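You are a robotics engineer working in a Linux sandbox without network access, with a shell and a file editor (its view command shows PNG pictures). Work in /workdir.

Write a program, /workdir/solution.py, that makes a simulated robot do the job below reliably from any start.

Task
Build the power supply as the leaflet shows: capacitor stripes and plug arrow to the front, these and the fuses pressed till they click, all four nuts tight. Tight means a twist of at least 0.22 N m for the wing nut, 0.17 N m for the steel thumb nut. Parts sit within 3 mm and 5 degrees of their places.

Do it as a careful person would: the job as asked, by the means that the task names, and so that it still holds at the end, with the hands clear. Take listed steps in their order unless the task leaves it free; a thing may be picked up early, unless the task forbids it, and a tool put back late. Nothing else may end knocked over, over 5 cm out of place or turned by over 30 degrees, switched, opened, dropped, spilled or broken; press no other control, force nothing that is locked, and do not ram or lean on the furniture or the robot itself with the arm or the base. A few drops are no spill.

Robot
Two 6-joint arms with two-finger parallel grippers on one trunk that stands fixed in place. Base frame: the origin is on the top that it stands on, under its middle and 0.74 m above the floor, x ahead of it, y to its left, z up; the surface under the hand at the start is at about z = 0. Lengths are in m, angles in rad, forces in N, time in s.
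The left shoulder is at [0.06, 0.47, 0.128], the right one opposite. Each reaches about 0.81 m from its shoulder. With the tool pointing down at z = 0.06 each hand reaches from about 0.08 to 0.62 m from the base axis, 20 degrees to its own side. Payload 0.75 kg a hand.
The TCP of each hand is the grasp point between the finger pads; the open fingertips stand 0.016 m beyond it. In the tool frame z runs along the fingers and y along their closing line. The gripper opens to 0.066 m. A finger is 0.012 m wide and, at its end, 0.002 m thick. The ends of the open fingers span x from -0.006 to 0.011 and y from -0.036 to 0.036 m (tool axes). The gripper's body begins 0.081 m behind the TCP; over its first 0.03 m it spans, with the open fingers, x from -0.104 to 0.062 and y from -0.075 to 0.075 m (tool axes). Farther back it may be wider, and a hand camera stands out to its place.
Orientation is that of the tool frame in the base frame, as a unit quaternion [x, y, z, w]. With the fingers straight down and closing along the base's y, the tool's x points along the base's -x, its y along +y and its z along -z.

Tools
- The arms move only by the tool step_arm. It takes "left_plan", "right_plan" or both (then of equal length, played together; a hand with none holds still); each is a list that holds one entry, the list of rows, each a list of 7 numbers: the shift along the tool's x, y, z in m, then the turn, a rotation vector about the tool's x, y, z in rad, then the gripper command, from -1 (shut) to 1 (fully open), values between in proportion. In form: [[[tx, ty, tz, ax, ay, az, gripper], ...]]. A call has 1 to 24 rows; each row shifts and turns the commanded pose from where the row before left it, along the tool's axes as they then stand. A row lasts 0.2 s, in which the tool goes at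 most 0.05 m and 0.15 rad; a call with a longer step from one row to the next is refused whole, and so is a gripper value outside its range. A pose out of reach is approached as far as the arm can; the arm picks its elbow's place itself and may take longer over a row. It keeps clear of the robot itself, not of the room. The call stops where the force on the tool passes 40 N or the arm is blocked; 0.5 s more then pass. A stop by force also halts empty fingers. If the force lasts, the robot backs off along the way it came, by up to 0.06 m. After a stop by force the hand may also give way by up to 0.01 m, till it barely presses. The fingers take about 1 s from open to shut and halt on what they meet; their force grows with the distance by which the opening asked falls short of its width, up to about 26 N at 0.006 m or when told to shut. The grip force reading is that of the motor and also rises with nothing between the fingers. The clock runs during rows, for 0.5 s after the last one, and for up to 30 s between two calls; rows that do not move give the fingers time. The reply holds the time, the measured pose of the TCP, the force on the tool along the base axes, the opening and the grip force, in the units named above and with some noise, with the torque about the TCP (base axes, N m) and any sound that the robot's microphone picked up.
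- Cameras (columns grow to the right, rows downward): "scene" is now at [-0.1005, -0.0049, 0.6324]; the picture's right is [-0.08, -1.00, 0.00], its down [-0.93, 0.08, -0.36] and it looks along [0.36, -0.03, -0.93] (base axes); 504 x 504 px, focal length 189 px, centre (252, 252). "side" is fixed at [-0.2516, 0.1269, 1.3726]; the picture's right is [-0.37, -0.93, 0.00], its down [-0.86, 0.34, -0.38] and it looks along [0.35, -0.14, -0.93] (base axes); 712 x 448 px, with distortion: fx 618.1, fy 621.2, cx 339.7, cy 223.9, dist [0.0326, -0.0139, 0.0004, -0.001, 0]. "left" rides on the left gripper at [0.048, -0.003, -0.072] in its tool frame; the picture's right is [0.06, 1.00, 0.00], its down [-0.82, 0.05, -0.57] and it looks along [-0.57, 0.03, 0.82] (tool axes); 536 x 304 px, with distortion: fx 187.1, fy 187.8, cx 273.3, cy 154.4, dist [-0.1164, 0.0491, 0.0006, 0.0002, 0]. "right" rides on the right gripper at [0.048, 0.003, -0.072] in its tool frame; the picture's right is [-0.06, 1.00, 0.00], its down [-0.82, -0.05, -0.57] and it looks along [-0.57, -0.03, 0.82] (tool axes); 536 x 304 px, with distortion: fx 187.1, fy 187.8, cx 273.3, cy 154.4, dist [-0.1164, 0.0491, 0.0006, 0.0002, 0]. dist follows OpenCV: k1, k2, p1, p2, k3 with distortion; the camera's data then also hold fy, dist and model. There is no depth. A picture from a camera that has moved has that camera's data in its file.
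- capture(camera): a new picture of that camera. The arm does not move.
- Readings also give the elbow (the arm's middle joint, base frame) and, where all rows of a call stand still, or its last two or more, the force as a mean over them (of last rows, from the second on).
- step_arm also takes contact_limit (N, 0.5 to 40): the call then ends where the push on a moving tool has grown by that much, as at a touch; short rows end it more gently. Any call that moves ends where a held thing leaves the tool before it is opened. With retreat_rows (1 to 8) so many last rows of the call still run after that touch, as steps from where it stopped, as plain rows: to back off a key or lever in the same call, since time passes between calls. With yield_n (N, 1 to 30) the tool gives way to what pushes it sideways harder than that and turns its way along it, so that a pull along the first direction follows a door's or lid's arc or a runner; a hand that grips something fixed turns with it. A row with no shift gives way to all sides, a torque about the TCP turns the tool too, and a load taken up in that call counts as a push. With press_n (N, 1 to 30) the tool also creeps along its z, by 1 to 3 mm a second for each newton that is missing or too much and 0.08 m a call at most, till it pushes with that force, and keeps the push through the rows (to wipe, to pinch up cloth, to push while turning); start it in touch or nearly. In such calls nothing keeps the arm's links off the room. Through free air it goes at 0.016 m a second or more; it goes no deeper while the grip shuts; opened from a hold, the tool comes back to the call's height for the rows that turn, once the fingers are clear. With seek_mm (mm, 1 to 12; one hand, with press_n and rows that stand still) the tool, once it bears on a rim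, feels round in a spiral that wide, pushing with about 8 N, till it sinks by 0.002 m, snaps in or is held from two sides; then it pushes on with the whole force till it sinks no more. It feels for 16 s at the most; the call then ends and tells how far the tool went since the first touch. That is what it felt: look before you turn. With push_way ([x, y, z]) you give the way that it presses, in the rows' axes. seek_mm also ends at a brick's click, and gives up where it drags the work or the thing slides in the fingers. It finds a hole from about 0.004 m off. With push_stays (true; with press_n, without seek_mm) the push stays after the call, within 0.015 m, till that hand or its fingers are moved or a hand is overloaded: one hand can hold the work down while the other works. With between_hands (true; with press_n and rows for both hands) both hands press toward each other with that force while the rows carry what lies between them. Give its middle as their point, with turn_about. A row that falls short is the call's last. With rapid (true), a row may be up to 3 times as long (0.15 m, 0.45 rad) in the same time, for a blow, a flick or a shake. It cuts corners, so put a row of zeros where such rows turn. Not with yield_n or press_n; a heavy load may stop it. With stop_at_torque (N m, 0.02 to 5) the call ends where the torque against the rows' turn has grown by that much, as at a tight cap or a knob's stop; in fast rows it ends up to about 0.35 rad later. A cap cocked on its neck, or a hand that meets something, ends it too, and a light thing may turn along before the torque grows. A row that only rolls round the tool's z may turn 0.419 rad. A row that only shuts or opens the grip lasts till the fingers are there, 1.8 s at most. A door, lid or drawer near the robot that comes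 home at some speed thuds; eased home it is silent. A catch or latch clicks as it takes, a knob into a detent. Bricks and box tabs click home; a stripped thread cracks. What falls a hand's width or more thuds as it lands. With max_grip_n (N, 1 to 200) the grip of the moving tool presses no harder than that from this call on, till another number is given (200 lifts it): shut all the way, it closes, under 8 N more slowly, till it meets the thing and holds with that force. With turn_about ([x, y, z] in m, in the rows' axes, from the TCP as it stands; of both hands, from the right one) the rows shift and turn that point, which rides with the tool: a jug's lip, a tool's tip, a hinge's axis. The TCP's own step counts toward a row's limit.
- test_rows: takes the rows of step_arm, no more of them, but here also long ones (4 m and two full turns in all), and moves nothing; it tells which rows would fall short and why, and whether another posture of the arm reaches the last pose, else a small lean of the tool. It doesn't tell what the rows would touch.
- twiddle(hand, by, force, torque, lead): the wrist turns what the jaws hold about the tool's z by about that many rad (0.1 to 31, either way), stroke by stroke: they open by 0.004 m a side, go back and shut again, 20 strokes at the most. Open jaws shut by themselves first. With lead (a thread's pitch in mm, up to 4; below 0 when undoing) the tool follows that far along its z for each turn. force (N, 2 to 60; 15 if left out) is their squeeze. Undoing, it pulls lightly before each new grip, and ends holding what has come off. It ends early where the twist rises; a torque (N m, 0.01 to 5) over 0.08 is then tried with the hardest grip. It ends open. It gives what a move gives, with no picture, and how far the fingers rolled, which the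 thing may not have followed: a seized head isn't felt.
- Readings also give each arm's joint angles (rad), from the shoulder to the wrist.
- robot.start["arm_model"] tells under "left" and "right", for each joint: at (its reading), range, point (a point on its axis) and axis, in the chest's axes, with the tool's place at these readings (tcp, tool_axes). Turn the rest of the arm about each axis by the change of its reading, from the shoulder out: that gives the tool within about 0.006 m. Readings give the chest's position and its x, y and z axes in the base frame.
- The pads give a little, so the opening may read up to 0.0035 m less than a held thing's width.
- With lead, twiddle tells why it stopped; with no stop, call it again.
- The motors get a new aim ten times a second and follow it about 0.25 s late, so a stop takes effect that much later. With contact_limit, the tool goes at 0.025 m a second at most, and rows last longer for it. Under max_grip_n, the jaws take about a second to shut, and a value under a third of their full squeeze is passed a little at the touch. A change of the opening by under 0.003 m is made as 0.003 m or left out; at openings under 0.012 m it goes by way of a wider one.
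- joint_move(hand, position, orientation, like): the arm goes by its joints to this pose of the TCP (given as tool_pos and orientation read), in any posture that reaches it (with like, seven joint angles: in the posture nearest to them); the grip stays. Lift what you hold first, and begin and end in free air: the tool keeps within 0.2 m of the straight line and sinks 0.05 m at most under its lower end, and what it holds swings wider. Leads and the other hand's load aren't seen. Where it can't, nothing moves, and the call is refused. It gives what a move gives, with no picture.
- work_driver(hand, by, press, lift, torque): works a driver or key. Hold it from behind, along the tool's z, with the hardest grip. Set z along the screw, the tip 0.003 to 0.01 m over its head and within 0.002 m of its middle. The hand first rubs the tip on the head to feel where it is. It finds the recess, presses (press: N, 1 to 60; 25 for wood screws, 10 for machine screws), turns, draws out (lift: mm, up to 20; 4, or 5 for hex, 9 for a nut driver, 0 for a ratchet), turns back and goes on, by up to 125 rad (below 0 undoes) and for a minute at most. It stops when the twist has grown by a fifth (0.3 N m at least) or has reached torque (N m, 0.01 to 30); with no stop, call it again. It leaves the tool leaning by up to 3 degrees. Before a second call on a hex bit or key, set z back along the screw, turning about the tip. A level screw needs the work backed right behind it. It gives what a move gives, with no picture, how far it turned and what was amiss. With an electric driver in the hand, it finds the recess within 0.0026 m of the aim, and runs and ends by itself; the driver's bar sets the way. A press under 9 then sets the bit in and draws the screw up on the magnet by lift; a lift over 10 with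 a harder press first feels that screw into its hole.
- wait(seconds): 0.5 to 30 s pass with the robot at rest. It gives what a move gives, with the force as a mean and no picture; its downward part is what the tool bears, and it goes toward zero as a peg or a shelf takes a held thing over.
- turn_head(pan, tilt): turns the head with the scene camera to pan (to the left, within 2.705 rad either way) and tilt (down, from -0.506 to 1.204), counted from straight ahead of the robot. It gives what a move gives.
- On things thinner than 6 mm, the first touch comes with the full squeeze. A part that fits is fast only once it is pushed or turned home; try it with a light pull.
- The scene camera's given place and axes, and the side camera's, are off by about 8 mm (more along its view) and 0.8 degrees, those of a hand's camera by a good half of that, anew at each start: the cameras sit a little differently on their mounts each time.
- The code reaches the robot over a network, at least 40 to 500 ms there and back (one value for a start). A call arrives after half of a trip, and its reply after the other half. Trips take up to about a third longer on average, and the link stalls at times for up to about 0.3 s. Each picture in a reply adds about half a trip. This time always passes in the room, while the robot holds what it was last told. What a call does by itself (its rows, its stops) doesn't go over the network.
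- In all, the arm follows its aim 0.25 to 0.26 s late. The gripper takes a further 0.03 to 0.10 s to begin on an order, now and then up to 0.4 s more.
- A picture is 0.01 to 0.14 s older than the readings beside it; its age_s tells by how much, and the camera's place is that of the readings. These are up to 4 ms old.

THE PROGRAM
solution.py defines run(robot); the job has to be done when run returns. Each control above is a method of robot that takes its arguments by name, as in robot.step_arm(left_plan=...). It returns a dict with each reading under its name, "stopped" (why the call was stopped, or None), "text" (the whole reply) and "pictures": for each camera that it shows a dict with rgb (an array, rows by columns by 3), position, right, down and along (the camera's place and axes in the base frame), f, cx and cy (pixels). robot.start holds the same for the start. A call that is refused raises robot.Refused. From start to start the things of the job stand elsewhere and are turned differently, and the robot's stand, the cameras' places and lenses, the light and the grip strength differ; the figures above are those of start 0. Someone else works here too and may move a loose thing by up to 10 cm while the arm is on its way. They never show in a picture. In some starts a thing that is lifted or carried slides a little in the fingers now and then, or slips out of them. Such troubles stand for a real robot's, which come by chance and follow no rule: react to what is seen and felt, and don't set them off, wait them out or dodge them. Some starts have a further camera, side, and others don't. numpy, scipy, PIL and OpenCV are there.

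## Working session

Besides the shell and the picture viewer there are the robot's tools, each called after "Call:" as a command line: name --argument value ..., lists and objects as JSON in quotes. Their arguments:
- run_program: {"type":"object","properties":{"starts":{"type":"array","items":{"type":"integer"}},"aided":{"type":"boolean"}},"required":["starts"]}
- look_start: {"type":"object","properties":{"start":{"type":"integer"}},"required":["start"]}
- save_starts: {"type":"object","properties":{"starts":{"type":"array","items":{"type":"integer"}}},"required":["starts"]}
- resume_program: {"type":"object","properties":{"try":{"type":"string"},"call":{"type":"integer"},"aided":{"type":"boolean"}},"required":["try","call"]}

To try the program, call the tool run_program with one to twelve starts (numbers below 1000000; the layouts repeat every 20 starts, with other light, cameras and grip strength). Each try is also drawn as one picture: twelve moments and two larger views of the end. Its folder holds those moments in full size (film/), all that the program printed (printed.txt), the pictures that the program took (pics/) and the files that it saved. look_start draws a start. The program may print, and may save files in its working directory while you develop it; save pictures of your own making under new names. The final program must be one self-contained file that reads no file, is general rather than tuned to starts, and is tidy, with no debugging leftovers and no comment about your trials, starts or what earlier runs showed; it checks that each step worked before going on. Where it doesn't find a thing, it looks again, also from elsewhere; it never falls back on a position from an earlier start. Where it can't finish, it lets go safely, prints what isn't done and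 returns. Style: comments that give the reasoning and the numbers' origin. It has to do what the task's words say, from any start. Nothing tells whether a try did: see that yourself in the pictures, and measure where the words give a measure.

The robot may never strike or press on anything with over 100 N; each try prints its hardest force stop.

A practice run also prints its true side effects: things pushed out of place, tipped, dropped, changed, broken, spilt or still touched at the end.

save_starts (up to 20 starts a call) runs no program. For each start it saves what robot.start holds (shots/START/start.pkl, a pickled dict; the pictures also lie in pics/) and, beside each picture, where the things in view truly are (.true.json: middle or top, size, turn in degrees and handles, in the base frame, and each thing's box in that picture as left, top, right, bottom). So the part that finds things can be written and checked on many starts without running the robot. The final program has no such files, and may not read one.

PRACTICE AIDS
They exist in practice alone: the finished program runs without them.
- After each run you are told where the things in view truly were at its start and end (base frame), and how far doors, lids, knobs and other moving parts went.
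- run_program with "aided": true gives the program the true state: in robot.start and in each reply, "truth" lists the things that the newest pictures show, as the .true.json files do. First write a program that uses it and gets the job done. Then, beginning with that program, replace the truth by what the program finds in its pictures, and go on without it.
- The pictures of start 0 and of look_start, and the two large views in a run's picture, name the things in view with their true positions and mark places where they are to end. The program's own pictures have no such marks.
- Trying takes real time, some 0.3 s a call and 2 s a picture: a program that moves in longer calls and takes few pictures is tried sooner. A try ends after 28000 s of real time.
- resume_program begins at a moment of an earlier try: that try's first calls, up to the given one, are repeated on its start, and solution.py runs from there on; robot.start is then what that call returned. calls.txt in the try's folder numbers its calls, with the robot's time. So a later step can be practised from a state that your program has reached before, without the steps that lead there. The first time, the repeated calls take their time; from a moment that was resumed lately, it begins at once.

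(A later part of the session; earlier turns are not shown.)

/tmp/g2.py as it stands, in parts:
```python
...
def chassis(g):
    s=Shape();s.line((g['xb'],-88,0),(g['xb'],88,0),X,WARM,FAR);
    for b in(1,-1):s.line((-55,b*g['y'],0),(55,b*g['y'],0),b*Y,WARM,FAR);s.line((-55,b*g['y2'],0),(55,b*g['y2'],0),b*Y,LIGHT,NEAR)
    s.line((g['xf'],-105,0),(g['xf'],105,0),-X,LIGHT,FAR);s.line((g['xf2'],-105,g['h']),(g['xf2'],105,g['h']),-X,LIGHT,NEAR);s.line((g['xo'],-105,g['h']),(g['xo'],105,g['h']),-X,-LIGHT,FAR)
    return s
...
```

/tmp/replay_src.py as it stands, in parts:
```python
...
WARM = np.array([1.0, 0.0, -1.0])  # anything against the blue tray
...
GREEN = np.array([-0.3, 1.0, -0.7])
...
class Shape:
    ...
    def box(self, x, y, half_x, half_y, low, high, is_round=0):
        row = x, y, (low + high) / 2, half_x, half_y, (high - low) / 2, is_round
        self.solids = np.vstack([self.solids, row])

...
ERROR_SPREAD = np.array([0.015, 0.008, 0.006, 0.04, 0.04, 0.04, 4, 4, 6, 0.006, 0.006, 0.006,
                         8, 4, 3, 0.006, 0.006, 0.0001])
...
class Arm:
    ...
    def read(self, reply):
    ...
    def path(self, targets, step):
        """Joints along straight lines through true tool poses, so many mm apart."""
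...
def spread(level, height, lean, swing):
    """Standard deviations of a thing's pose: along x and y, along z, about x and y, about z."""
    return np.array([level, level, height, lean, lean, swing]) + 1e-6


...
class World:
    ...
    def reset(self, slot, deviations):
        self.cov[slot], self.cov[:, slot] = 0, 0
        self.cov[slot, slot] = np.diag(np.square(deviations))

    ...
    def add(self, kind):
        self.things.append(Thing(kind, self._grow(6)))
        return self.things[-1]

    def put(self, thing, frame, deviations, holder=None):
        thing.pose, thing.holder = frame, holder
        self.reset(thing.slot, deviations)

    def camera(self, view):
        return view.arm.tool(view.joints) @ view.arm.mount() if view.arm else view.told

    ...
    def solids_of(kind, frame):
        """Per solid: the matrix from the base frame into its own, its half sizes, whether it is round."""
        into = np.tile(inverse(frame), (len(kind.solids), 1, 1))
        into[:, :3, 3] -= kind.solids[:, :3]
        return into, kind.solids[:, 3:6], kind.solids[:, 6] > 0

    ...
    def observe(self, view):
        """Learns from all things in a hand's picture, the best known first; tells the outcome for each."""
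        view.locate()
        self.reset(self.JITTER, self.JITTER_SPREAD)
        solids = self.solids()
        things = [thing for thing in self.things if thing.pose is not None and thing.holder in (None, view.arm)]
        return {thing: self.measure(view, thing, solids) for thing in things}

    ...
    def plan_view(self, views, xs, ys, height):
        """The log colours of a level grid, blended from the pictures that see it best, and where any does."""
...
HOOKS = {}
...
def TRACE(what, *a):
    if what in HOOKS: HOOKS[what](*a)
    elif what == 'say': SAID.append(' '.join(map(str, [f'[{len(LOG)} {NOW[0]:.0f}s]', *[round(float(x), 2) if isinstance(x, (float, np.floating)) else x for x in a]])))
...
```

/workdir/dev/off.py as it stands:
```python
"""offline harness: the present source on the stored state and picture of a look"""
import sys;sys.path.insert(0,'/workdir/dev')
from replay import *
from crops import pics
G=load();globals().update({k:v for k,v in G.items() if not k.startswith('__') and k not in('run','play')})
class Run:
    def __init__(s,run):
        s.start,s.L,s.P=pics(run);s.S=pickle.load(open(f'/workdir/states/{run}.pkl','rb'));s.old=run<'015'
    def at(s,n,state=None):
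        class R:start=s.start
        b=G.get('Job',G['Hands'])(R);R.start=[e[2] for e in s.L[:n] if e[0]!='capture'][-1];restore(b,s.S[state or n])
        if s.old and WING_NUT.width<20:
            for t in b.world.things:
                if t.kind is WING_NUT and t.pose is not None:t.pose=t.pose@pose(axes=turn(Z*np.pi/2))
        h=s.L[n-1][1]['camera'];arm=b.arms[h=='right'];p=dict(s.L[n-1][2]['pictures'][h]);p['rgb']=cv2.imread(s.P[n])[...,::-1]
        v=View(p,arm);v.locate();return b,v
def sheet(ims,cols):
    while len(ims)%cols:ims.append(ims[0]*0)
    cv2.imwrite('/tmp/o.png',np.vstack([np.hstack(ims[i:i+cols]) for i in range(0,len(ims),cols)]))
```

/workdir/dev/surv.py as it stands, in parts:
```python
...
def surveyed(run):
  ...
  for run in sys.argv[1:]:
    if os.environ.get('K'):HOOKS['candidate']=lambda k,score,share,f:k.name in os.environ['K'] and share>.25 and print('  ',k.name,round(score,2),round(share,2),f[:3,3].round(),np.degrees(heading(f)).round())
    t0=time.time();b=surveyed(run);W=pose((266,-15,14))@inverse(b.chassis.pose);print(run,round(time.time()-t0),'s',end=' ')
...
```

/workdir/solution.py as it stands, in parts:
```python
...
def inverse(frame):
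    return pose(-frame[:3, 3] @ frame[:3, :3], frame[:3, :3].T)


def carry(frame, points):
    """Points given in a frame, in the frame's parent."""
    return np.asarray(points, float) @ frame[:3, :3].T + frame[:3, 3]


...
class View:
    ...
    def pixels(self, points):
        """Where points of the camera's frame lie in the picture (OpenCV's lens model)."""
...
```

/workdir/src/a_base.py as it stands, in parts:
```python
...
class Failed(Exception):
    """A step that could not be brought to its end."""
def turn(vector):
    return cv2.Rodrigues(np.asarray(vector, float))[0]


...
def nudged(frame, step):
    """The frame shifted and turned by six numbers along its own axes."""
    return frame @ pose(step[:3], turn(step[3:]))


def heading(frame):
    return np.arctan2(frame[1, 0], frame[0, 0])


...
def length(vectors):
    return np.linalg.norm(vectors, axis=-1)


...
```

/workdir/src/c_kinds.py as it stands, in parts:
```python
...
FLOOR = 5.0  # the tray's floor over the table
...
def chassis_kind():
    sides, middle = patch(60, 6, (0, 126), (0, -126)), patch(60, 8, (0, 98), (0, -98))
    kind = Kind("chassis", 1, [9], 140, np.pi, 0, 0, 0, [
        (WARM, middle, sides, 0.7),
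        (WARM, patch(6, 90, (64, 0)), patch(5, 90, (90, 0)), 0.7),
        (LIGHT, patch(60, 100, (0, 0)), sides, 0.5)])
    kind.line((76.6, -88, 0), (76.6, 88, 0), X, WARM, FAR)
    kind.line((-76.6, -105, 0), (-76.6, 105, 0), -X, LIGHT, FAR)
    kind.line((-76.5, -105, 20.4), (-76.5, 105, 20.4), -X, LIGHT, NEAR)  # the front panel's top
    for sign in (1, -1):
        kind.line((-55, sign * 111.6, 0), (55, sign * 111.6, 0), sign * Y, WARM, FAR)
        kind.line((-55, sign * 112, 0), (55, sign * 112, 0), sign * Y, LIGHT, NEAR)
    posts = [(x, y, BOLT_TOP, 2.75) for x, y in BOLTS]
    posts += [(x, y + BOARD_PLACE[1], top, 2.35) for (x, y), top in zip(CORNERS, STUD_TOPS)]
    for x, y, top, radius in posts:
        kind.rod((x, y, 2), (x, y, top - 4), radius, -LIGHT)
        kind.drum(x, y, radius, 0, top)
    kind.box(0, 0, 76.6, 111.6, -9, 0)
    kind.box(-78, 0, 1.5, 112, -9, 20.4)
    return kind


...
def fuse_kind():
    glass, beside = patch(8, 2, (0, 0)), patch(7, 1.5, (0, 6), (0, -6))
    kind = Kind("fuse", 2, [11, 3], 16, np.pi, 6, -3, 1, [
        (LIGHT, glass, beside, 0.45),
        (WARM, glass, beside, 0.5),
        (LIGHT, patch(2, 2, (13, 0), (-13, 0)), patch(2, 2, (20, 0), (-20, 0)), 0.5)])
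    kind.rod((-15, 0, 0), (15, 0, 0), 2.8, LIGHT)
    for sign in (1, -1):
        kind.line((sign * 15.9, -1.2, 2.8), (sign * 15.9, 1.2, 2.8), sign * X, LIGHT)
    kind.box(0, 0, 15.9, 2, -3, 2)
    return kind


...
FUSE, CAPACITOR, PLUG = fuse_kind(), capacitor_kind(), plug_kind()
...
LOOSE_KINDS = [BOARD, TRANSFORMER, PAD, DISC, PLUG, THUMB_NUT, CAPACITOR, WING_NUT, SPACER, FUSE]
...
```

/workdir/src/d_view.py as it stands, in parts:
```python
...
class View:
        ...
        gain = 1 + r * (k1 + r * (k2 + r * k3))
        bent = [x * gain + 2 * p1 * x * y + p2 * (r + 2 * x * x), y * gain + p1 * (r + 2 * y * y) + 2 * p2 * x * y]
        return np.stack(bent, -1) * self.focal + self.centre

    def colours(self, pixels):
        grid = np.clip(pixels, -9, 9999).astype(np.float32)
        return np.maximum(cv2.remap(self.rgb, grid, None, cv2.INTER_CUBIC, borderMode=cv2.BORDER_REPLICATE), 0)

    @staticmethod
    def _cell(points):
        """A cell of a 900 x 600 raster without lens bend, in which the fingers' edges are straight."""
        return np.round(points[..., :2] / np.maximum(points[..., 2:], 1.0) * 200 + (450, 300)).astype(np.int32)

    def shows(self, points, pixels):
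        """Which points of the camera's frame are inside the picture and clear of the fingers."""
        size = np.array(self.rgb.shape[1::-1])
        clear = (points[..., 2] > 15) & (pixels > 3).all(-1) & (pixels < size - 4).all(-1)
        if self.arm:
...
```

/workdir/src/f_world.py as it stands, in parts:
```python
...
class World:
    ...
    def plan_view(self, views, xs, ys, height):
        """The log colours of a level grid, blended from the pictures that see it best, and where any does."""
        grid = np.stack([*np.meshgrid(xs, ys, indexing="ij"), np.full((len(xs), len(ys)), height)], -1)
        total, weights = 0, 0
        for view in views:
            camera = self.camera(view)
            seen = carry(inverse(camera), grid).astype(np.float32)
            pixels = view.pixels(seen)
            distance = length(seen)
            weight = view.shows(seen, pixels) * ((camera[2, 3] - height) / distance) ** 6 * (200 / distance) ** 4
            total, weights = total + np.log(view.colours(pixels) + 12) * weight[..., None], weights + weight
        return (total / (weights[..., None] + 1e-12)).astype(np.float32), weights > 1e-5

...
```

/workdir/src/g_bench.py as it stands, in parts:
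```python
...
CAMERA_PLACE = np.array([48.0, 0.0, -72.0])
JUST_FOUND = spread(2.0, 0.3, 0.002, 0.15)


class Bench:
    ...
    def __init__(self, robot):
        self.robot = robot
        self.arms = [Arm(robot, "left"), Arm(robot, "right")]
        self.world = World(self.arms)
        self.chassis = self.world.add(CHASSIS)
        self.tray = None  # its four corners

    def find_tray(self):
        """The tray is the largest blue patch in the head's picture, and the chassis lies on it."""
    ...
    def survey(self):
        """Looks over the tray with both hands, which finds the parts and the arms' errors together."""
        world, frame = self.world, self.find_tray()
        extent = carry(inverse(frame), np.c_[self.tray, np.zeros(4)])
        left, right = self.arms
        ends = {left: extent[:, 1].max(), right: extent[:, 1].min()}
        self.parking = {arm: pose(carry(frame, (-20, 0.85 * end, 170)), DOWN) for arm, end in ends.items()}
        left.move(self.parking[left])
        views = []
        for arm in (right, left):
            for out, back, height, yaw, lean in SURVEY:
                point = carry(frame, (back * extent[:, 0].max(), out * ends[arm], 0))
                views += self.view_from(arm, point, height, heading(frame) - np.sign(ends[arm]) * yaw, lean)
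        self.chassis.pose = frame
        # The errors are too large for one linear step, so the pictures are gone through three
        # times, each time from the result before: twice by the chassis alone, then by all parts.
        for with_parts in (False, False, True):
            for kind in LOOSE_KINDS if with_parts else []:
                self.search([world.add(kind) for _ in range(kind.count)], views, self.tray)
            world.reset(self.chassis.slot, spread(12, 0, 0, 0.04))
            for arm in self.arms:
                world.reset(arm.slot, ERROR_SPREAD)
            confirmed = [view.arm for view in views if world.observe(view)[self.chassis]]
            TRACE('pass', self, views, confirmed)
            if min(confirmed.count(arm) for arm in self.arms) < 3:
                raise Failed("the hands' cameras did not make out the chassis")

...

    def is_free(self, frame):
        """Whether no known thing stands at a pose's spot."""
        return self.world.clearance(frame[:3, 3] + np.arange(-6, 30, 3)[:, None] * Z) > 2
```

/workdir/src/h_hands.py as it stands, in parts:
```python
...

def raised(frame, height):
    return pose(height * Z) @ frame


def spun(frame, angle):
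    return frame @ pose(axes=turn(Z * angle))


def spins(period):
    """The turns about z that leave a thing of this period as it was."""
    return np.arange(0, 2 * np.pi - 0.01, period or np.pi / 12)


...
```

```bash
cd /workdir && sed -n 330,560p runs/013_start5/said.txt | cut -c1-150 | grep -v -E "tight|seen False" | head -190
```

```text
[572 834s] roll 7 1.98 [-0.75  0.87  2.08] [1.3 2.2 0.7] 0.12 21.8
[578 842s]    >> stopped in row 3 (right hand): the torque grew by the amount asked; the commanded pose is now the measured one
[578 842s] roll 8 -2.33 [4.27 0.8  2.14] [ 1.4  4.  -1.6] -0.19 21.8
[596 865s] released False [0. 0. 0.]
[596 865s] ===== thumb nut
[601 875s] down thumb nut [-0.58 -0.03 -0.39]
[603 877s] down thumb nut [ 0.91 -1.14  0.1 ]
[605 879s] shut 22.9 [-1.06  0.98 18.84] [ 0.08 -0.33  1.73] 32.8
[606 879s] taken True [-0.95 -0.15 18.83]
[608 882s] lifted True 22.9 [-0.95 -0.16 18.81] [-0.01 -0.04 -0.  ]
[612 892s] hold True 22.9 [-0.96 -0.17 18.75] [ 0.06 -0.01  0.  ]
[613 894s] over thumb nut [-0.37  0.94  0.66] [ 0.1 -0.1  2.2]
[614 894s] hold True 22.9 [-0.96 -0.17 18.72] [-0.01 -0.01 -0.  ]
[615 896s] over thumb nut [-0.92  0.51 -0.19] [0.9 0.6 2.5]
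[616 896s] hold True 22.9 [-0.96 -0.17 18.69] [0.01 0.01 0.  ]
[617 898s] nut 8.2 [-1.14 -0.14  7.16] [-2.4 -4.3  1. ] [-0.01  0.06  0.  ]
[618 899s] nut 5.2 [0.11 1.16 7.17] [1.1 1.7 1.2] [-0.09  0.02  0.02]
[619 901s] nut 3.2 [1.27 0.6  4.59] [0.2 1.2 4.4] [-0.1   0.05  0.02]
[621 905s] roll 0 1.99 [-0.87  1.06  2.49] [0.1 1.9 2.6] 0.07 21.8
[625 911s]    seen True [-0.66  0.38  3.27] -1.56
[627 916s] roll 1 1.99 [-0.81  0.85  0.79] [-1.9 -2.   0. ] 0.0 22.9
[631 921s]    seen True [-0.4   0.31  2.56] -1.56
[633 926s] roll 2 1.98 [-0.7   0.05  1.76] [ 4.6  6.3 -0.7] 0.07 21.8
[637 931s]    seen True [-0.29  0.31  1.99] -1.56
[639 936s] roll 3 1.99 [-0.49 -1.23  1.83] [0.6 1.3 0. ] 0.01 22.6
[643 942s]    seen True [-0.24  0.33  2.3 ] -1.55
[645 946s] roll 4 1.99 [-1.76  0.92  1.66] [-1.2 -1.4 -0.5] 0.03 21.8
[649 952s]    seen True [-0.19  0.33  1.59] -1.54
[651 957s] roll 5 1.99 [-0.48 -0.48  2.02] [0.4 0.3 0.5] 0.02 22.6
[655 962s]    seen True [-0.12  0.29  0.96] -1.56
[657 967s] roll 6 1.99 [-1.6   0.21  1.19] [ 0.5  1.7 -0.7] 0.04 21.8
[661 973s]    seen True [-0.09  0.29  0.63] -1.55
[663 977s] roll 7 1.99 [-1.75  2.72  3.54] [-1.1 -0.7  0.3] 0.01 21.8
[667 983s]    seen True [ 0.02  0.35 -0.77] -1.55
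[669 986s]    >> stopped in row 3 (right hand): the torque grew by the amount asked; the commanded pose is now the measured one
[669 986s] roll 8 -1.92 [ 2.34 -0.9   3.05] [-0.8  0.5 -0.9] -0.15 21.8
[687 1009s] released True [ 0.3  -0.85  0.13]
[687 1009s] ===== fuse
[691 1019s] down fuse [-1.09 -0.2   0.98]
[693 1021s] down fuse [ 0.59 -1.06 -0.31]
[695 1023s] shut 5.2 [ 1.2  -0.19 12.94] [1.59 0.21 1.14] 32.2
[696 1023s] taken True [ 1.46  0.44 12.94]
[698 1026s] lifted True 5.2 [ 1.46  0.45 12.93] [-0.01 -0.07  2.24]
[702 1034s] hold (True, 'slid') 5.2 [ 1.42  0.42 19.13] [ 0.13  1.08 -0.11]
[703 1036s] over fuse [-1.58  0.47  0.15] [2.5 6.7 0.2]
[704 1036s] hold (True, 'slid') 5.2 [ 1.42  0.36 20.64] [ 0.18  3.66 -0.64]
[705 1038s] over fuse [-0.81 -0.18 -0.19] [ 3.8  5.9 -0.3]
[706 1038s] hold True 5.2 [ 1.43  0.34 20.76] [ 0.17  0.42 -0.06]
[707 1040s] in 7 [-0.16  1.04  8.49] [2.2 3.3 0.4]
[708 1042s] in 4 [-0.59 -0.02  3.56] [0.3 0.4 2.7]
[709 1043s] in 1 [ 0.72 -0.32  0.68] [-0.2  0.7  1.8]
[710 1045s] push 5 [ 0.41 -0.09 -1.34] [-2.03 -4.34  4.52]
[712 1047s] push 10 [ 0.43 -0.36 -3.08] [ 2.15  3.06 10.03]
[714 1048s]    >> heard: snap
[714 1048s] push 15 [ 0.43 -0.07 -6.99] [ 1.43  2.12 15.64]
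[716 1050s] push 20 [ 0.72  0.27 -8.24] [ 1.48  2.61 23.46]
[721 1055s] released True [ 0.03 -0.29  0.08]
[725 1061s] tips 0 [0.57 0.81 3.61] [1.69 2.49 9.28]
[726 1062s] tips 10 [0.49 0.7  3.78] [ 2.24  4.03 13.56]
[727 1064s] tips 18 [0.54 0.83 3.63] [-0.53 -0.77 17.17]
[728 1066s] tips 26 [0.61 0.62 3.63] [ 1.71  4.51 30.56]
[731 1069s] end True [ 0.47 -0.37  0.32]
[731 1069s] ===== fuse
[736 1080s] down fuse [ 0.04 -0.2   1.1 ]
[738 1082s] down fuse [ 0.46 -0.05 -0.59]
[740 1084s] shut 5.2 [ 1.64 -0.84 12.44] [1.98 0.59 2.68] 31.8
[741 1084s] taken True [ 2.19  0.43 12.48]
[743 1086s] lifted True 5.2 [ 2.2   0.43 12.52] [-0.01 -0.07  1.39]
[747 1095s] hold True 5.2 [ 2.21  0.43 12.62] [-0.   -0.05  0.21]
[748 1097s] over fuse [-0.49  0.41 -0.78] [-0.1  0.2  0.7]
[749 1097s] hold True 5.2 [ 2.22  0.42 12.71] [-0.   -0.07 -0.01]
[750 1099s] over fuse [ 0.14  1.28 -0.13] [0.3 0.6 1. ]
[751 1099s] hold True 5.2 [ 2.23  0.42 12.79] [ 0.   -0.07 -0.08]
[752 1101s] in 7 [1.27 0.59 7.49] [1.  0.4 2.5]
[753 1102s] in 4 [0.48 1.05 6.43] [ 0.2 -0.7  7.3]
[754 1104s] push 5 [0.43 0.98 6.28] [0.93 1.61 6.67]
[756 1105s] push 10 [0.5  0.75 4.74] [ 2.24  4.53 12.06]
[758 1107s] push 15 [0.42 0.02 1.66] [ 1.09  2.03 14.94]
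[760 1109s] push 20 [ 0.59 -0.43 -1.02] [ 1.76  3.16 18.99]
[765 1114s] released True [ 0.69 -0.35  0.24]
[769 1120s] tips 0 [0.83 0.03 4.85] [-0.28 -0.61  6.94]
[770 1121s] tips 10 [0.79 0.09 4.8 ] [-0.84 -2.17  9.93]
[771 1123s] tips 18 [0.84 0.12 4.72] [-1.77 -3.22 19.43]
[772 1124s]    >> heard: snap
[772 1124s] tips 26 [0.91 0.39 2.9 ] [ 1.85  4.19 28.57]
[775 1128s] end True [ 0.69 -0.45  0.4 ]
[775 1128s] ===== capacitor
[780 1139s] down capacitor [1.39 0.26 0.5 ]
[782 1142s] down capacitor [ 0.99  0.77 -0.11]
[784 1144s] shut 23.7 [ 0.52 -0.65 38.5 ] [0.91 0.46 2.65] 32.2
[785 1144s] taken True [ 0.52 -0.16 38.53]
[787 1146s] lifted True 23.7 [ 0.52 -0.16 38.57] [ 0.08  0.1  -0.09]
[790 1151s] hold True 23.7 [ 0.52 -0.15 38.69] [-0.02 -0.09  0.01]
[791 1153s] over capacitor [-0.82 -0.02 -0.22] [-0.3  0.1  1.4]
[792 1153s] hold True 23.7 [ 0.52 -0.15 38.67] [ 0.04  0.14 -0.01]
[793 1155s] over capacitor [-0.53 -0.31  0.11] [0.  0.6 1.4]
[794 1155s] hold True 23.7 [ 0.52 -0.15 38.74] [0.   0.09 0.  ]
[795 1157s] in 5 [-0.2   0.45  4.97] [-0.4  0.5  1.4]
[796 1158s] in 2 [-0.04 -0.01  1.48] [0.6 1.2 1.8]
[797 1159s] push 5 [0.4  0.66 1.2 ] [-0.03  0.52  8.47]
[799 1161s] push 10 [0.34 0.55 1.11] [ 1.21  1.78 13.01]
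[801 1163s] push 15 [0.3  0.45 1.08] [ 0.34  0.67 16.79]
[803 1164s] push 20 [0.23 0.46 0.8 ] [ 1.37  1.87 20.01]
[808 1170s] released True [-0.01 -0.09  0.17]
[812 1177s] tips 0 [ 0.19 -0.03  1.58] [-2.19 -4.16 -0.15]
[813 1178s] tips 10 [-0.01 -0.06  1.36] [3.69 5.85 6.68]
[814 1179s] tips 18 [-0.36 -0.34  1.16] [ 2.04  3.4  13.52]
[815 1181s]    >> heard: snap
[815 1181s] tips 26 [-0.18  0.12  0.18] [-1.03 -2.39 22.78]
[818 1184s] end True [-0.25 -0.05  0.08]
[818 1184s] ===== capacitor
[821 1190s] down capacitor [ 0.47 -0.14 -0.41]
[823 1192s] down capacitor [-0.12 -0.06  0.44]
[825 1194s] shut 23.7 [ 1.41 -0.62 38.77] [0.   0.36 2.22] 32.6
[826 1194s] taken True [ 1.23 -0.17 38.78]
[828 1197s] lifted True 23.7 [ 1.23 -0.17 38.82] [ 0.1   0.15 -0.02]
[831 1202s] hold True 23.7 [ 1.23 -0.17 38.87] [0.03 0.05 0.01]
[832 1203s] over capacitor [0.11 0.55 0.63] [0.7 1.1 1.5]
[833 1203s] hold True 23.7 [ 1.23 -0.17 38.92] [0.01 0.05 0.02]
[834 1206s] over capacitor [-0.01 -0.08 -0.53] [ 0.5  1.5 -0.4]
[835 1206s] hold True 23.7 [ 1.23 -0.17 38.95] [-0.03  0.03  0.01]
[836 1207s] in 5 [ 0.31 -0.09  5.3 ] [0.2 0.7 1.8]
[837 1209s] in 2 [0.04 0.07 3.03] [1.3 0.9 2. ]
[838 1210s] push 5 [-0.05  0.18  1.11] [-2.06 -2.23  1.77]
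[840 1212s] push 10 [0.01 0.07 0.85] [3.58 5.71 6.36]
[842 1214s] push 15 [0.1  0.07 0.79] [ 3.08  5.11 12.23]
[844 1216s]    >> heard: snap
[844 1216s] push 20 [ 0.61  0.3  -0.26] [-1.68 -1.34 18.01]
[849 1221s] released True [-0.1  -0.08 -0.23]
[853 1227s] tips 0 [ 0.43 -0.52  1.  ] [-1.88 -2.37  0.08]
[854 1229s] tips 10 [ 0.18 -0.72  0.23] [-2.35 -3.71  9.83]
[855 1230s] tips 18 [ 0.3  -0.87  0.19] [ 0.59  0.08 19.56]
[856 1232s] tips 26 [ 0.26 -0.79  0.2 ] [-0.89 -2.66 29.6 ]
[859 1235s] end True [-0.18 -0.07 -0.32]
[859 1235s] ===== plug
[862 1242s] down plug [-0.04  0.36  0.69]
[864 1244s] down plug [-0.12  0.38  0.14]
[866 1246s] shut 22.9 [ 1.44  0.06 25.54] [0.   0.37 2.1 ] 31.7
[867 1246s] taken True [ 1.37 -0.06 25.58]
[869 1248s] lifted True 22.9 [ 1.37 -0.06 25.63] [ 0.02 -0.04 -0.15]
[872 1253s] hold True 22.9 [ 1.37 -0.06 25.57] [ 0.02  0.06 -0.  ]
[873 1255s] over plug [ 0.11 -0.24 -0.74] [-0.5  1.1  2.5]
[874 1255s] hold True 22.9 [ 1.37 -0.06 25.66] [-0.02  0.09  0.06]
[875 1257s] over plug [1.11 0.46 0.95] [0.5 0.8 0.5]
[876 1257s] hold True 22.9 [ 1.38 -0.07 25.76] [0.01 0.09 0.01]
[877 1259s] in 7 [0.06 0.3  7.19] [-0.6 -0.7  3. ]
[878 1260s] in 4 [0.1  0.05 5.54] [-0.4 -1.4  4.8]
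[879 1262s] in 1 [-0.01  0.01  5.16] [-0.3 -2.9  8.7]
[880 1263s] push 5 [0.1  0.08 5.15] [-0.83 -1.32  8.  ]
[882 1265s] push 10 [0.1  0.07 4.98] [-0.51 -0.67  9.18]
[884 1267s] push 15 [0.27 0.24 3.23] [-1.1  -1.4  15.59]
[886 1269s]    >> heard: snap
[886 1269s] push 20 [0.32 0.21 0.05] [ 1.95  4.54 16.05]
[891 1274s] released True [0.06 0.11 0.06]
[895 1280s] tips 0 [ 0.6  -0.42  0.22] [1.28 1.61 7.94]
[896 1282s] tips 10 [ 0.7  -0.3   0.24] [ 0.16  1.03 10.8 ]
[897 1283s] tips 18 [ 0.66 -0.38  0.11] [ 0.16 -0.6  17.18]
[898 1285s] tips 26 [ 0.71 -0.68 -0.07] [ 0.51 -1.   30.79]
[901 1288s] end True [0.11 0.03 0.02]
```

View /workdir/start0/pics/000_scene.png

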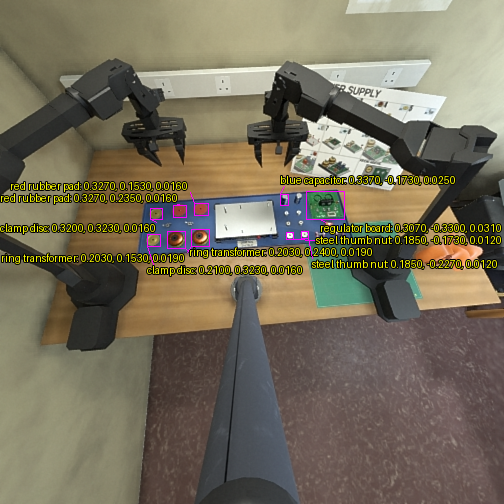

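```bash
cd /workdir && export OMP_NUM_THREADS=1 OPENBLAS_NUM_THREADS=1 && cat > /tmp/p.py <<'E'
import sys;sys.path.insert(0,'/workdir/dev')
from surv import *
import cProfile,pstats
keep={}
HOOKS['pass']=lambda b,views,c:keep.update(views=views)
pr=cProfile.Profile();pr.enable();b=surveyed('013_start3');pr.disable();pstats.Stats(pr).sort_stats('cumtime').print_stats(16)
xs,ys=np.arange(130,400,.7),np.arange(-420,400,.7)
c,ok=b.world.plan_view(keep['views'],xs,ys,16);im=np.clip(np.exp(c)-12,0,255).astype(np.uint8)[::-1,::-1,::-1];cv2.imwrite('/tmp/o.png',im);print(b.tray,b.chassis.pose)
E
python3 /tmp/p.py | cut -c1-150
```

```text
         3416845 function calls (3390623 primitive calls) in 33.634 seconds

   Ordered by: cumulative time
   List reduced from 294 to 16 due to restriction <16>

   ncalls  tottime  percall  cumtime  percall filename:lineno(function)
        1    0.000    0.000   33.634   33.634 /workdir/dev/surv.py:5(surveyed)
        1    0.002    0.002   33.527   33.527 /tmp/replay_src.py:972(survey)
       10    0.009    0.001   26.451    2.645 /tmp/replay_src.py:999(search)
       15    0.739    0.049   23.139    1.543 /tmp/replay_src.py:883(candidates)
       16    1.221    0.076   10.828    0.677 /tmp/replay_src.py:870(plan_view)
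      929   10.689    0.012   10.689    0.012 {filter2D}
     1420    0.118    0.000    8.882    0.006 /tmp/replay_src.py:802(sight)
     1456    0.681    0.000    6.282    0.004 /tmp/replay_src.py:783(_snap)
     1008    0.010    0.000    5.169    0.005 /tmp/replay_src.py:1007(<genexpr>)
       60    0.003    0.000    4.439    0.074 /tmp/replay_src.py:850(observe)
      460    0.038    0.000    4.345    0.009 /tmp/replay_src.py:826(measure)
     5871    1.010    0.000    4.262    0.001 /tmp/replay_src.py:384(shows)
     5589    0.440    0.000    3.723    0.001 /tmp/replay_src.py:770(_edges)
    86711    3.616    0.000    3.616    0.000 {method 'reduce' of 'numpy.ufunc' objects}
    11460    2.354    0.000    2.646    0.000 /tmp/replay_src.py:365(pixels)
     4069    0.157    0.000    2.484    0.001 /tmp/replay_src.py:375(colours)


[[ 367.83 -395.35]
 [ 148.91 -393.95]
 [ 153.73  362.45]
 [ 372.64  361.06]] [[  1.    -0.     0.   265.82]
 [  0.     1.     0.   -13.38]
 [ -0.    -0.     1.    14.  ]
 [  0.     0.     0.     1.  ]]
```

View /tmp/o.png

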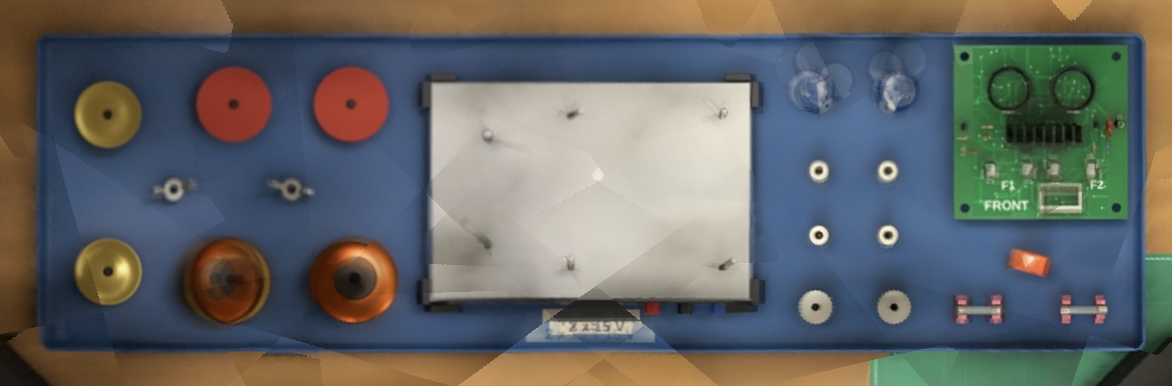

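```bash
cd /workdir && export OMP_NUM_THREADS=1 OPENBLAS_NUM_THREADS=1 && python3 - <<'E'
import re
p='src/c_kinds.py';s=open(p).read()
s=s.replace("""    kind.box(-78, 0, 1.5, 112, -9, 20.4)
""","""    kind.box(-78, 0, 1.5, 112, -9, 20.4)
    kind.box(-94, -25, 15, 65, -9, 10)  # the display and the controls
""")
s=s.replace("""        (WARM, glass, beside, 0.5),
""","""        (WARM, glass, beside, 0.5),
        (GREEN, glass, beside, 0.16),  # unlike its pink cradle
""")
open(p,'w').write(s)
p='src/g_bench.py';s=open(p).read()
a=s.index("        # The errors are too large for one linear step");b=s.index("    def is_free")
s=s[:a]+'''        # The errors are too large for one linear step, so the pictures are gone through again and
        # again, each time from the result before: by the chassis alone, with the big parts, with all.
        for kinds in ([], [], LOOSE_KINDS[:6], LOOSE_KINDS[6:]):
            for kind in kinds:
                self.search([world.add(kind) for _ in range(kind.count)], views, self.tray)
            world.reset(self.chassis.slot, spread(12, 0, 0, 0.04))
            for arm in self.arms:
                world.reset(arm.slot, ERROR_SPREAD)
            for thing in world.things[1:]:
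                world.reset(thing.slot, JUST_FOUND)
            confirmed = [view.arm for view in views if world.observe(view)[self.chassis]]
            TRACE('pass', self, views, confirmed)
            if min(confirmed.count(arm) for arm in self.arms) < 3:
                raise Failed("the hands' cameras did not make out the chassis")

    def fit(self, views, kind, frame):
        """Fits one pose to the nearest pictures in turn. Gives it with the counts of agreeing and expected points."""
        world, cov, counts = self.world, np.diag(JUST_FOUND ** 2), []
        others = world.solids()
        for view in sorted(views, key=lambda view: length(world.camera(view)[:3, 3] - frame[:3, 3])):
            prior = cov + np.diag(BETWEEN_VIEWS ** 2)
            solids = [np.concatenate(pair) for pair in zip(others, world.solids_of(kind, frame))]
            sight = world.sight(view, kind, frame, prior, solids) if len(counts) < 5 else None
            if sight:
                stiffness = np.linalg.inv(prior)
                fits = sight.share > 0.4 and sight.step @ stiffness @ sight.step < 16
                counts.append((sight.agreeing * fits, sight.expected))
                if fits:
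                    frame, cov = nudged(frame, sight.step), np.linalg.inv(sight.information + stiffness)
        return frame, *np.sum([(0, 0), *counts], 0)

    def search(self, things, views, area):
        """Gives lost things of one kind the places where their marks show and their edges fit."""
        kind, found = things[0].kind, []
        for rest in kind.rests:
            candidates = self.world.candidates(views, kind, area, FLOOR + rest, kind.count + 14)
            for score, frame in [entry for entry in candidates if self.is_free(entry[1])][:len(things) + 5]:
                frame, agreeing, expected = self.fit(views, kind, frame)
                share = agreeing / (expected + 5)
                TRACE('candidate', kind, score, share, frame)
                if share > 0.45:
                    tried = sum(length(frame[:3, 3] - place) < 5 for place in self.decoys)
                    found.append((share + 0.3 * min(score, 1) + 0.1 * (rest == kind.rests[0]) - 0.2 * tried, frame))
        found.sort(key=lambda entry: -entry[0])
        for thing in things:
            for frame in [frame for _, frame in found if self.is_free(frame)][:1]:
                if kind in (CAPACITOR, PLUG):  # stripe and arrow are small marks; their edges decide the way round
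                    fits = [self.fit(views, kind, spun(frame, angle)) for angle in np.arange(12) * np.pi / 6]
                    frame = max(fits, key=lambda fit: fit[1] - fit[2] / 2)[0]
                self.world.put(thing, frame, JUST_FOUND)

'''+s[b:]
s=s.replace("JUST_FOUND = spread(2.0, 0.3, 0.002, 0.15)\n","JUST_FOUND = spread(2.0, 0.3, 0.002, 0.15)\nBETWEEN_VIEWS = spread(0.4, 0.2, 0.002, 0.01)\n")
s=s.replace("        self.tray = None  # its four corners\n","        self.tray = None  # its four corners\n        self.decoys = []  # places where a thing seemed to be and wasn't\n")
open(p,'w').write(s.rstrip()+'\n')
p='src/h_hands.py';s=open(p).read()
a=s.index("def raised(");b=s.index("def spins(")
blk=s[a:b];s=s[:a]+s[b:];open(p,'w').write(s)
p='src/a_base.py';s=open(p).read();s=s.replace("def heading(",blk+"def heading(");open(p,'w').write(s)
E
(K=fuse python3 dev/surv.py 008_start0 008_start1 008_start2 008_start3 > /tmp/a.txt 2>&1 &  K=fuse python3 dev/surv.py 012_start2 012_start3 013_start3 013_start5 > /tmp/b.txt 2>&1; wait; cat /tmp/a.txt /tmp/b.txt)
```

```text
   fuse 0.82 0.63 [ 187. -288.   16.] -90.0
   fuse 0.75 0.51 [ 185. -285.    8.] 86.0
008_start0 35 s capacitor [ 0.03 -0.13  0.22] 143; fuse MISSING; 
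   fuse 0.7 0.77 [ 184. -287.   16.] -90.0
   fuse 0.93 0.68 [ 184. -362.    8.] -90.0
   fuse 0.59 0.39 [ 184. -284.    8.] -90.0
008_start1 35 s fuse [-0.68 -2.17 -7.88] 0; 
   fuse 0.92 0.74 [ 184. -360.   16.] -91.0
   fuse 0.72 0.72 [ 183. -286.   16.] -90.0
   fuse 0.54 0.36 [151. 223.  16.] 90.0
   fuse 0.93 0.65 [ 184. -362.    8.] -91.0
   fuse 0.64 0.41 [ 184. -285.    8.] -90.0
   fuse 0.55 0.34 [147. 227.   8.] 90.0
   fuse 0.45 0.35 [148.  43.   8.] -90.0
008_start2 34 s 
   fuse 0.98 0.85 [ 182. -359.   16.] -90.0
   fuse 0.74 0.78 [ 182. -286.   16.] 90.0
   fuse 0.98 0.73 [ 182. -360.    8.] -90.0
   fuse 0.61 0.37 [ 182. -283.    8.] 90.0
008_start3 35 s 
   fuse 0.96 0.74 [ 183. -360.   16.] -90.0
   fuse 0.71 0.73 [ 183. -287.   16.] -90.0
   fuse 0.97 0.74 [ 183. -362.    8.] -90.0
   fuse 0.63 0.41 [ 183. -284.    8.] -90.0
   fuse 0.4 0.35 [148. 234.   8.] -90.0
012_start2 34 s 
   fuse 1.0 0.82 [ 182. -360.   16.] -90.0
   fuse 0.75 0.75 [ 182. -287.   16.] 89.0
   fuse 0.99 0.71 [ 182. -361.    9.] -90.0
   fuse 0.62 0.57 [ 180. -291.    8.] 90.0
012_start3 35 s 
   fuse 0.99 0.85 [ 182. -359.   16.] -90.0
   fuse 0.75 0.75 [ 182. -286.   16.] 89.0
   fuse 1.0 0.71 [ 182. -360.    9.] -90.0
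   fuse 0.64 0.37 [ 182. -289.    8.] 88.0
013_start3 35 s 
   fuse 0.87 0.74 [ 195. -357.   16.] -89.0
   fuse 0.64 0.69 [ 194. -284.   16.] -89.0
   fuse 0.53 0.35 [159.  84.  16.] -89.0
   fuse 0.92 0.54 [ 195. -358.    8.] -89.0
   fuse 0.5 0.36 [ 195. -282.    8.] -90.0
   fuse 0.49 0.41 [158.  90.   8.] -89.0
013_start5 36 s 
```

```bash
cd /workdir && export OMP_NUM_THREADS=1 OPENBLAS_NUM_THREADS=1 && grep -A4 '^SURVEY = ' runs/008_start0/solution.py; cat > /tmp/p.py <<'E'
import sys;sys.path.insert(0,'/workdir/dev')
from surv import *
keep={}
HOOKS['pass']=lambda b,views,c:keep.update(views=views)
run=sys.argv[1]
b=surveyed(run);V=keep['views']
ims=[]
for h in (17,45):
    xs,ys=np.arange(130,400,.6),np.arange(-420,-130,.6)
    c,ok=b.world.plan_view(V,xs,ys,h);im=np.clip(np.exp(c)-12,0,255).astype(np.uint8);im[~ok]//=3;ims.append(im[::-1,::-1,::-1])
for t in b.world.things:
    if t.kind is CAPACITOR:
        f=t.pose;t.pose=None
        print(run,f[:3,3],[(round(np.degrees(heading(x[0]))),x[1],x[2]) for x in [b.fit(V,CAPACITOR,spun(f,a)) for a in np.arange(12)*np.pi/6]])
        t.pose=f
        cr=[]
        for v in sorted(V,key=lambda v:length(b.world.camera(v)[:3,3]-f[:3,3]))[:6]:
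            u=v.pixels(carry(inverse(b.world.camera(v))@f,(0,0,25)))
            cr.append(cv2.resize(cv2.getRectSubPix(v.rgb.astype(np.uint8),(60,60),tuple(map(float,u))),(150,150),interpolation=cv2.INTER_CUBIC)[::-1,::-1,::-1])
        ims+= [np.vstack(cr[:3]),np.vstack(cr[3:])]
cv2.imwrite(f'/tmp/{run}.png',np.hstack(ims))
E
python3 /tmp/p.py 008_start0 & python3 /tmp/p.py 008_start1; wait; python3 -c "
import cv2,numpy as np
cv2.imwrite('/tmp/o.png',np.vstack([cv2.imread(f'/tmp/008_start{i}.png') for i in (0,1)]))"
```

```text
SURVEY = [(0.15, 0.0, 170, 0.0, 0.0), (0.15, -0.3, 130, -0.6, 0.15), (0.2, 0.3, 120, 0.8, -0.2),
          (0.35, 0.0, 150, 1.5, 0.3), (0.5, 0.5, 120, 0.0, -0.3), (0.5, 0.0, 100, -0.8, 0.0),
          (0.5, -0.55, 100, 0.3, -0.1), (0.8, -0.55, 100, 1.3, 0.0), (0.8, 0.5, 130, 0.6, -0.25),
          (0.8, -0.1, 150, -0.2, 0.1)]
SURVEY_VIEWS = len(SURVEY)
008_start0 [ 342.41 -230.28    5.11] [(-25, np.int64(229), np.int64(289)), (-25, np.int64(227), np.int64(288)), (51, np.int64(200), np.int64(281)), (49, np.int64(194), np.int64(274)), (87, np.int64(182), np.int64(261)), (118, np.int64(181), np.int64(255)), (147, np.int64(183), np.int64(268)), (175, np.int64(184), np.int64(259)), (-154, np.int64(180), np.int64(276)), (-122, np.int64(192), np.int64(277)), (-118, np.int64(197), np.int64(284)), (-58, np.int64(204), np.int64(301))]
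008_start0 [ 342.89 -175.53    5.22] [(172, np.int64(188), np.int64(296)), (-151, np.int64(185), np.int64(292)), (-128, np.int64(185), np.int64(293)), (-82, np.int64(186), np.int64(309)), (-68, np.int64(194), np.int64(327)), (-48, np.int64(195), np.int64(341)), (1, np.int64(202), np.int64(344)), (34, np.int64(237), np.int64(341)), (34, np.int64(235), np.int64(339)), (85, np.int64(189), np.int64(335)), (118, np.int64(184), np.int64(324)), (142, np.int64(186), np.int64(300))]
008_start1 [ 337.84 -226.42    4.94] [(-24, np.int64(224), np.int64(283)), (8, np.int64(201), np.int64(289)), (39, np.int64(159), np.int64(284)), (67, np.int64(185), np.int64(273)), (97, np.int64(163), np.int64(262)), (128, np.int64(160), np.int64(253)), (157, np.int64(161), np.int64(249)), (-173, np.int64(187), np.int64(253)), (-142, np.int64(185), np.int64(259)), (-127, np.int64(182), np.int64(270)), (-78, np.int64(184), np.int64(291)), (-33, np.int64(189), np.int64(289))]
008_start1 [ 337.4  -171.43    5.14] [(35, np.int64(242), np.int64(320)), (66, np.int64(217), np.int64(319)), (106, np.int64(183), np.int64(308)), (123, np.int64(207), np.int64(300)), (163, np.int64(174), np.int64(283)), (179, np.int64(204), np.int64(282)), (-158, np.int64(200), np.int64(275)), (-137, np.int64(181), np.int64(293)), (-91, np.int64(215), np.int64(303)), (-81, np.int64(214), np.int64(319)), (-20, np.int64(185), np.int64(331)), (17, np.int64(212), np.int64(327))]
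```

View /tmp/o.png

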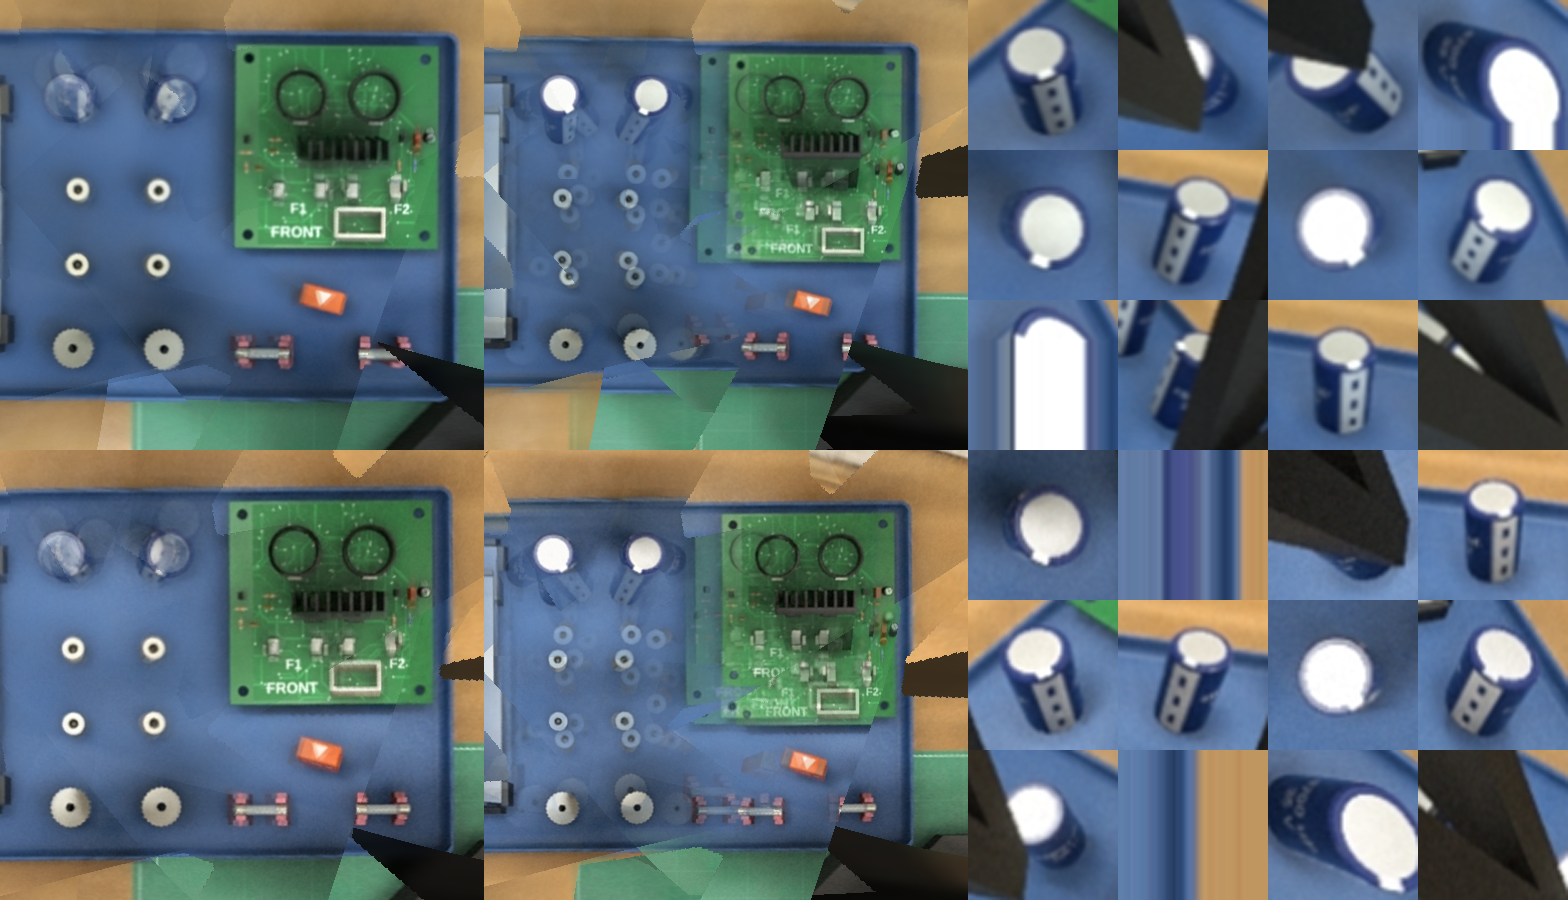

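```bash
cd /workdir && export OMP_NUM_THREADS=1 OPENBLAS_NUM_THREADS=1 && python3 - <<'E'
p='src/g_bench.py';s=open(p).read()
a=s.index("                if kind in (CAPACITOR, PLUG)");b=s.index("                self.world.put(thing, frame, JUST_FOUND)")
s=s[:a]+s[b:]
s=s.replace("""                frame, agreeing, expected = self.fit(views, kind, frame)
""","""                if kind is CAPACITOR:  # its stripe is a notch in a thin rim, told only from the exact middle
                    middle = self.fit(views, kind, frame)[0][None, :2, 3]
                    score, frame = [*self.world.candidates(views, kind, middle, FLOOR, 1), (0, frame)][0]
                frame, agreeing, expected = self.fit(views, kind, frame)
""")
open(p,'w').write(s)
p='src/f_world.py';s=open(p).read()
s=s.replace("""            total, weights = total + np.log""","""            weight *= 1 - 0.98 * view.blackness(pixels)
            total, weights = total + np.log""")
open(p,'w').write(s)
p='src/d_view.py';s=open(p).read()
s=s.replace("""    @staticmethod
    def _cell""","""    def blackness(self, pixels):
        \"\"\"1 in and beside wide black patches, which mostly are the robot's own arms, and else 0.\"\"\"
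        wide = cv2.erode((self.rgb.max(2) < 55).astype(np.uint8), np.ones((5, 5)))
        return cv2.remap(cv2.dilate(wide, np.ones((13, 13))), pixels.astype(np.float32), None, cv2.INTER_NEAREST)

    @staticmethod
    def _cell""")
open(p,'w').write(s)
E
sed -i 's/and share>.25 and/and (share>.3 or score>.7) and/' dev/surv.py
(K=fuse,capacitor python3 dev/surv.py 008_start0 008_start1 008_start2 > /tmp/a.txt 2>&1 &  K=fuse,capacitor python3 dev/surv.py 012_start2 013_start3 013_start5 > /tmp/b.txt 2>&1; wait; cat /tmp/a.txt /tmp/b.txt)
```

```text
   capacitor 0.96 0.78 [ 342. -230.    5.] -25.0
   capacitor 0.68 0.67 [ 343. -175.    5.] 34.0
   fuse 0.82 0.63 [ 187. -288.   16.] -91.0
   fuse 0.75 0.51 [ 185. -285.    8.] 86.0
008_start0 37 s fuse MISSING; 
   capacitor 0.82 0.78 [ 338. -227.    5.] -24.0
   capacitor 0.55 0.74 [ 337. -171.    5.] 35.0
   fuse 0.68 0.77 [ 184. -287.   16.] -90.0
   fuse 0.93 0.68 [ 184. -362.    8.] -90.0
   fuse 0.68 0.4 [ 184. -284.    8.] 90.0
008_start1 34 s fuse [-0.67 -2.16 -7.88] 0; 
   capacitor 0.9 0.82 [ 338. -227.    5.] -25.0
   capacitor 0.78 0.75 [ 338. -172.    5.] 35.0
   fuse 0.92 0.74 [ 184. -360.   16.] -91.0
   fuse 0.75 0.0 [152. 355.  16.] -90.0
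   fuse 0.72 0.73 [ 183. -286.   16.] -90.0
   fuse 0.94 0.65 [ 184. -362.    8.] -91.0
   fuse 0.64 0.41 [ 184. -285.    8.] -90.0
   fuse 0.55 0.34 [147. 227.   8.] 90.0
008_start2 35 s 
   capacitor 0.92 0.75 [ 337. -227.    5.] -24.0
   capacitor 0.75 0.76 [ 337. -172.    5.] 35.0
   fuse 0.96 0.74 [ 183. -360.   16.] -90.0
   fuse 0.76 0.0 [150. 359.  16.] -90.0
   fuse 0.71 0.73 [ 183. -287.   16.] -90.0
   fuse 0.97 0.74 [ 183. -362.    8.] -90.0
   fuse 0.63 0.41 [ 183. -284.    8.] -90.0
012_start2 36 s 
   capacitor 0.94 0.75 [ 337. -227.    5.] -25.0
   capacitor 0.7 0.79 [ 337. -172.    5.] 35.0
   fuse 0.99 0.83 [ 182. -359.   16.] -90.0
   fuse 0.75 0.75 [ 182. -286.   16.] 89.0
   fuse 1.0 0.7 [ 182. -360.    8.] -90.0
   fuse 0.63 0.4 [ 182. -290.    8.] 89.0
013_start3 37 s 
   capacitor 0.78 0.76 [ 347. -168.    5.] 35.0
   capacitor 0.73 0.85 [ 348. -223.    5.] -24.0
   fuse 0.87 0.74 [ 195. -357.   16.] -89.0
   fuse 0.66 0.69 [ 194. -285.   16.] -89.0
   fuse 0.53 0.35 [159.  84.  16.] -89.0
   fuse 0.88 0.54 [ 195. -358.    8.] -89.0
   fuse 0.65 0.36 [ 195. -281.    8.] -90.0
   fuse 0.49 0.35 [157.  87.   8.] -89.0
013_start5 33 s 
```

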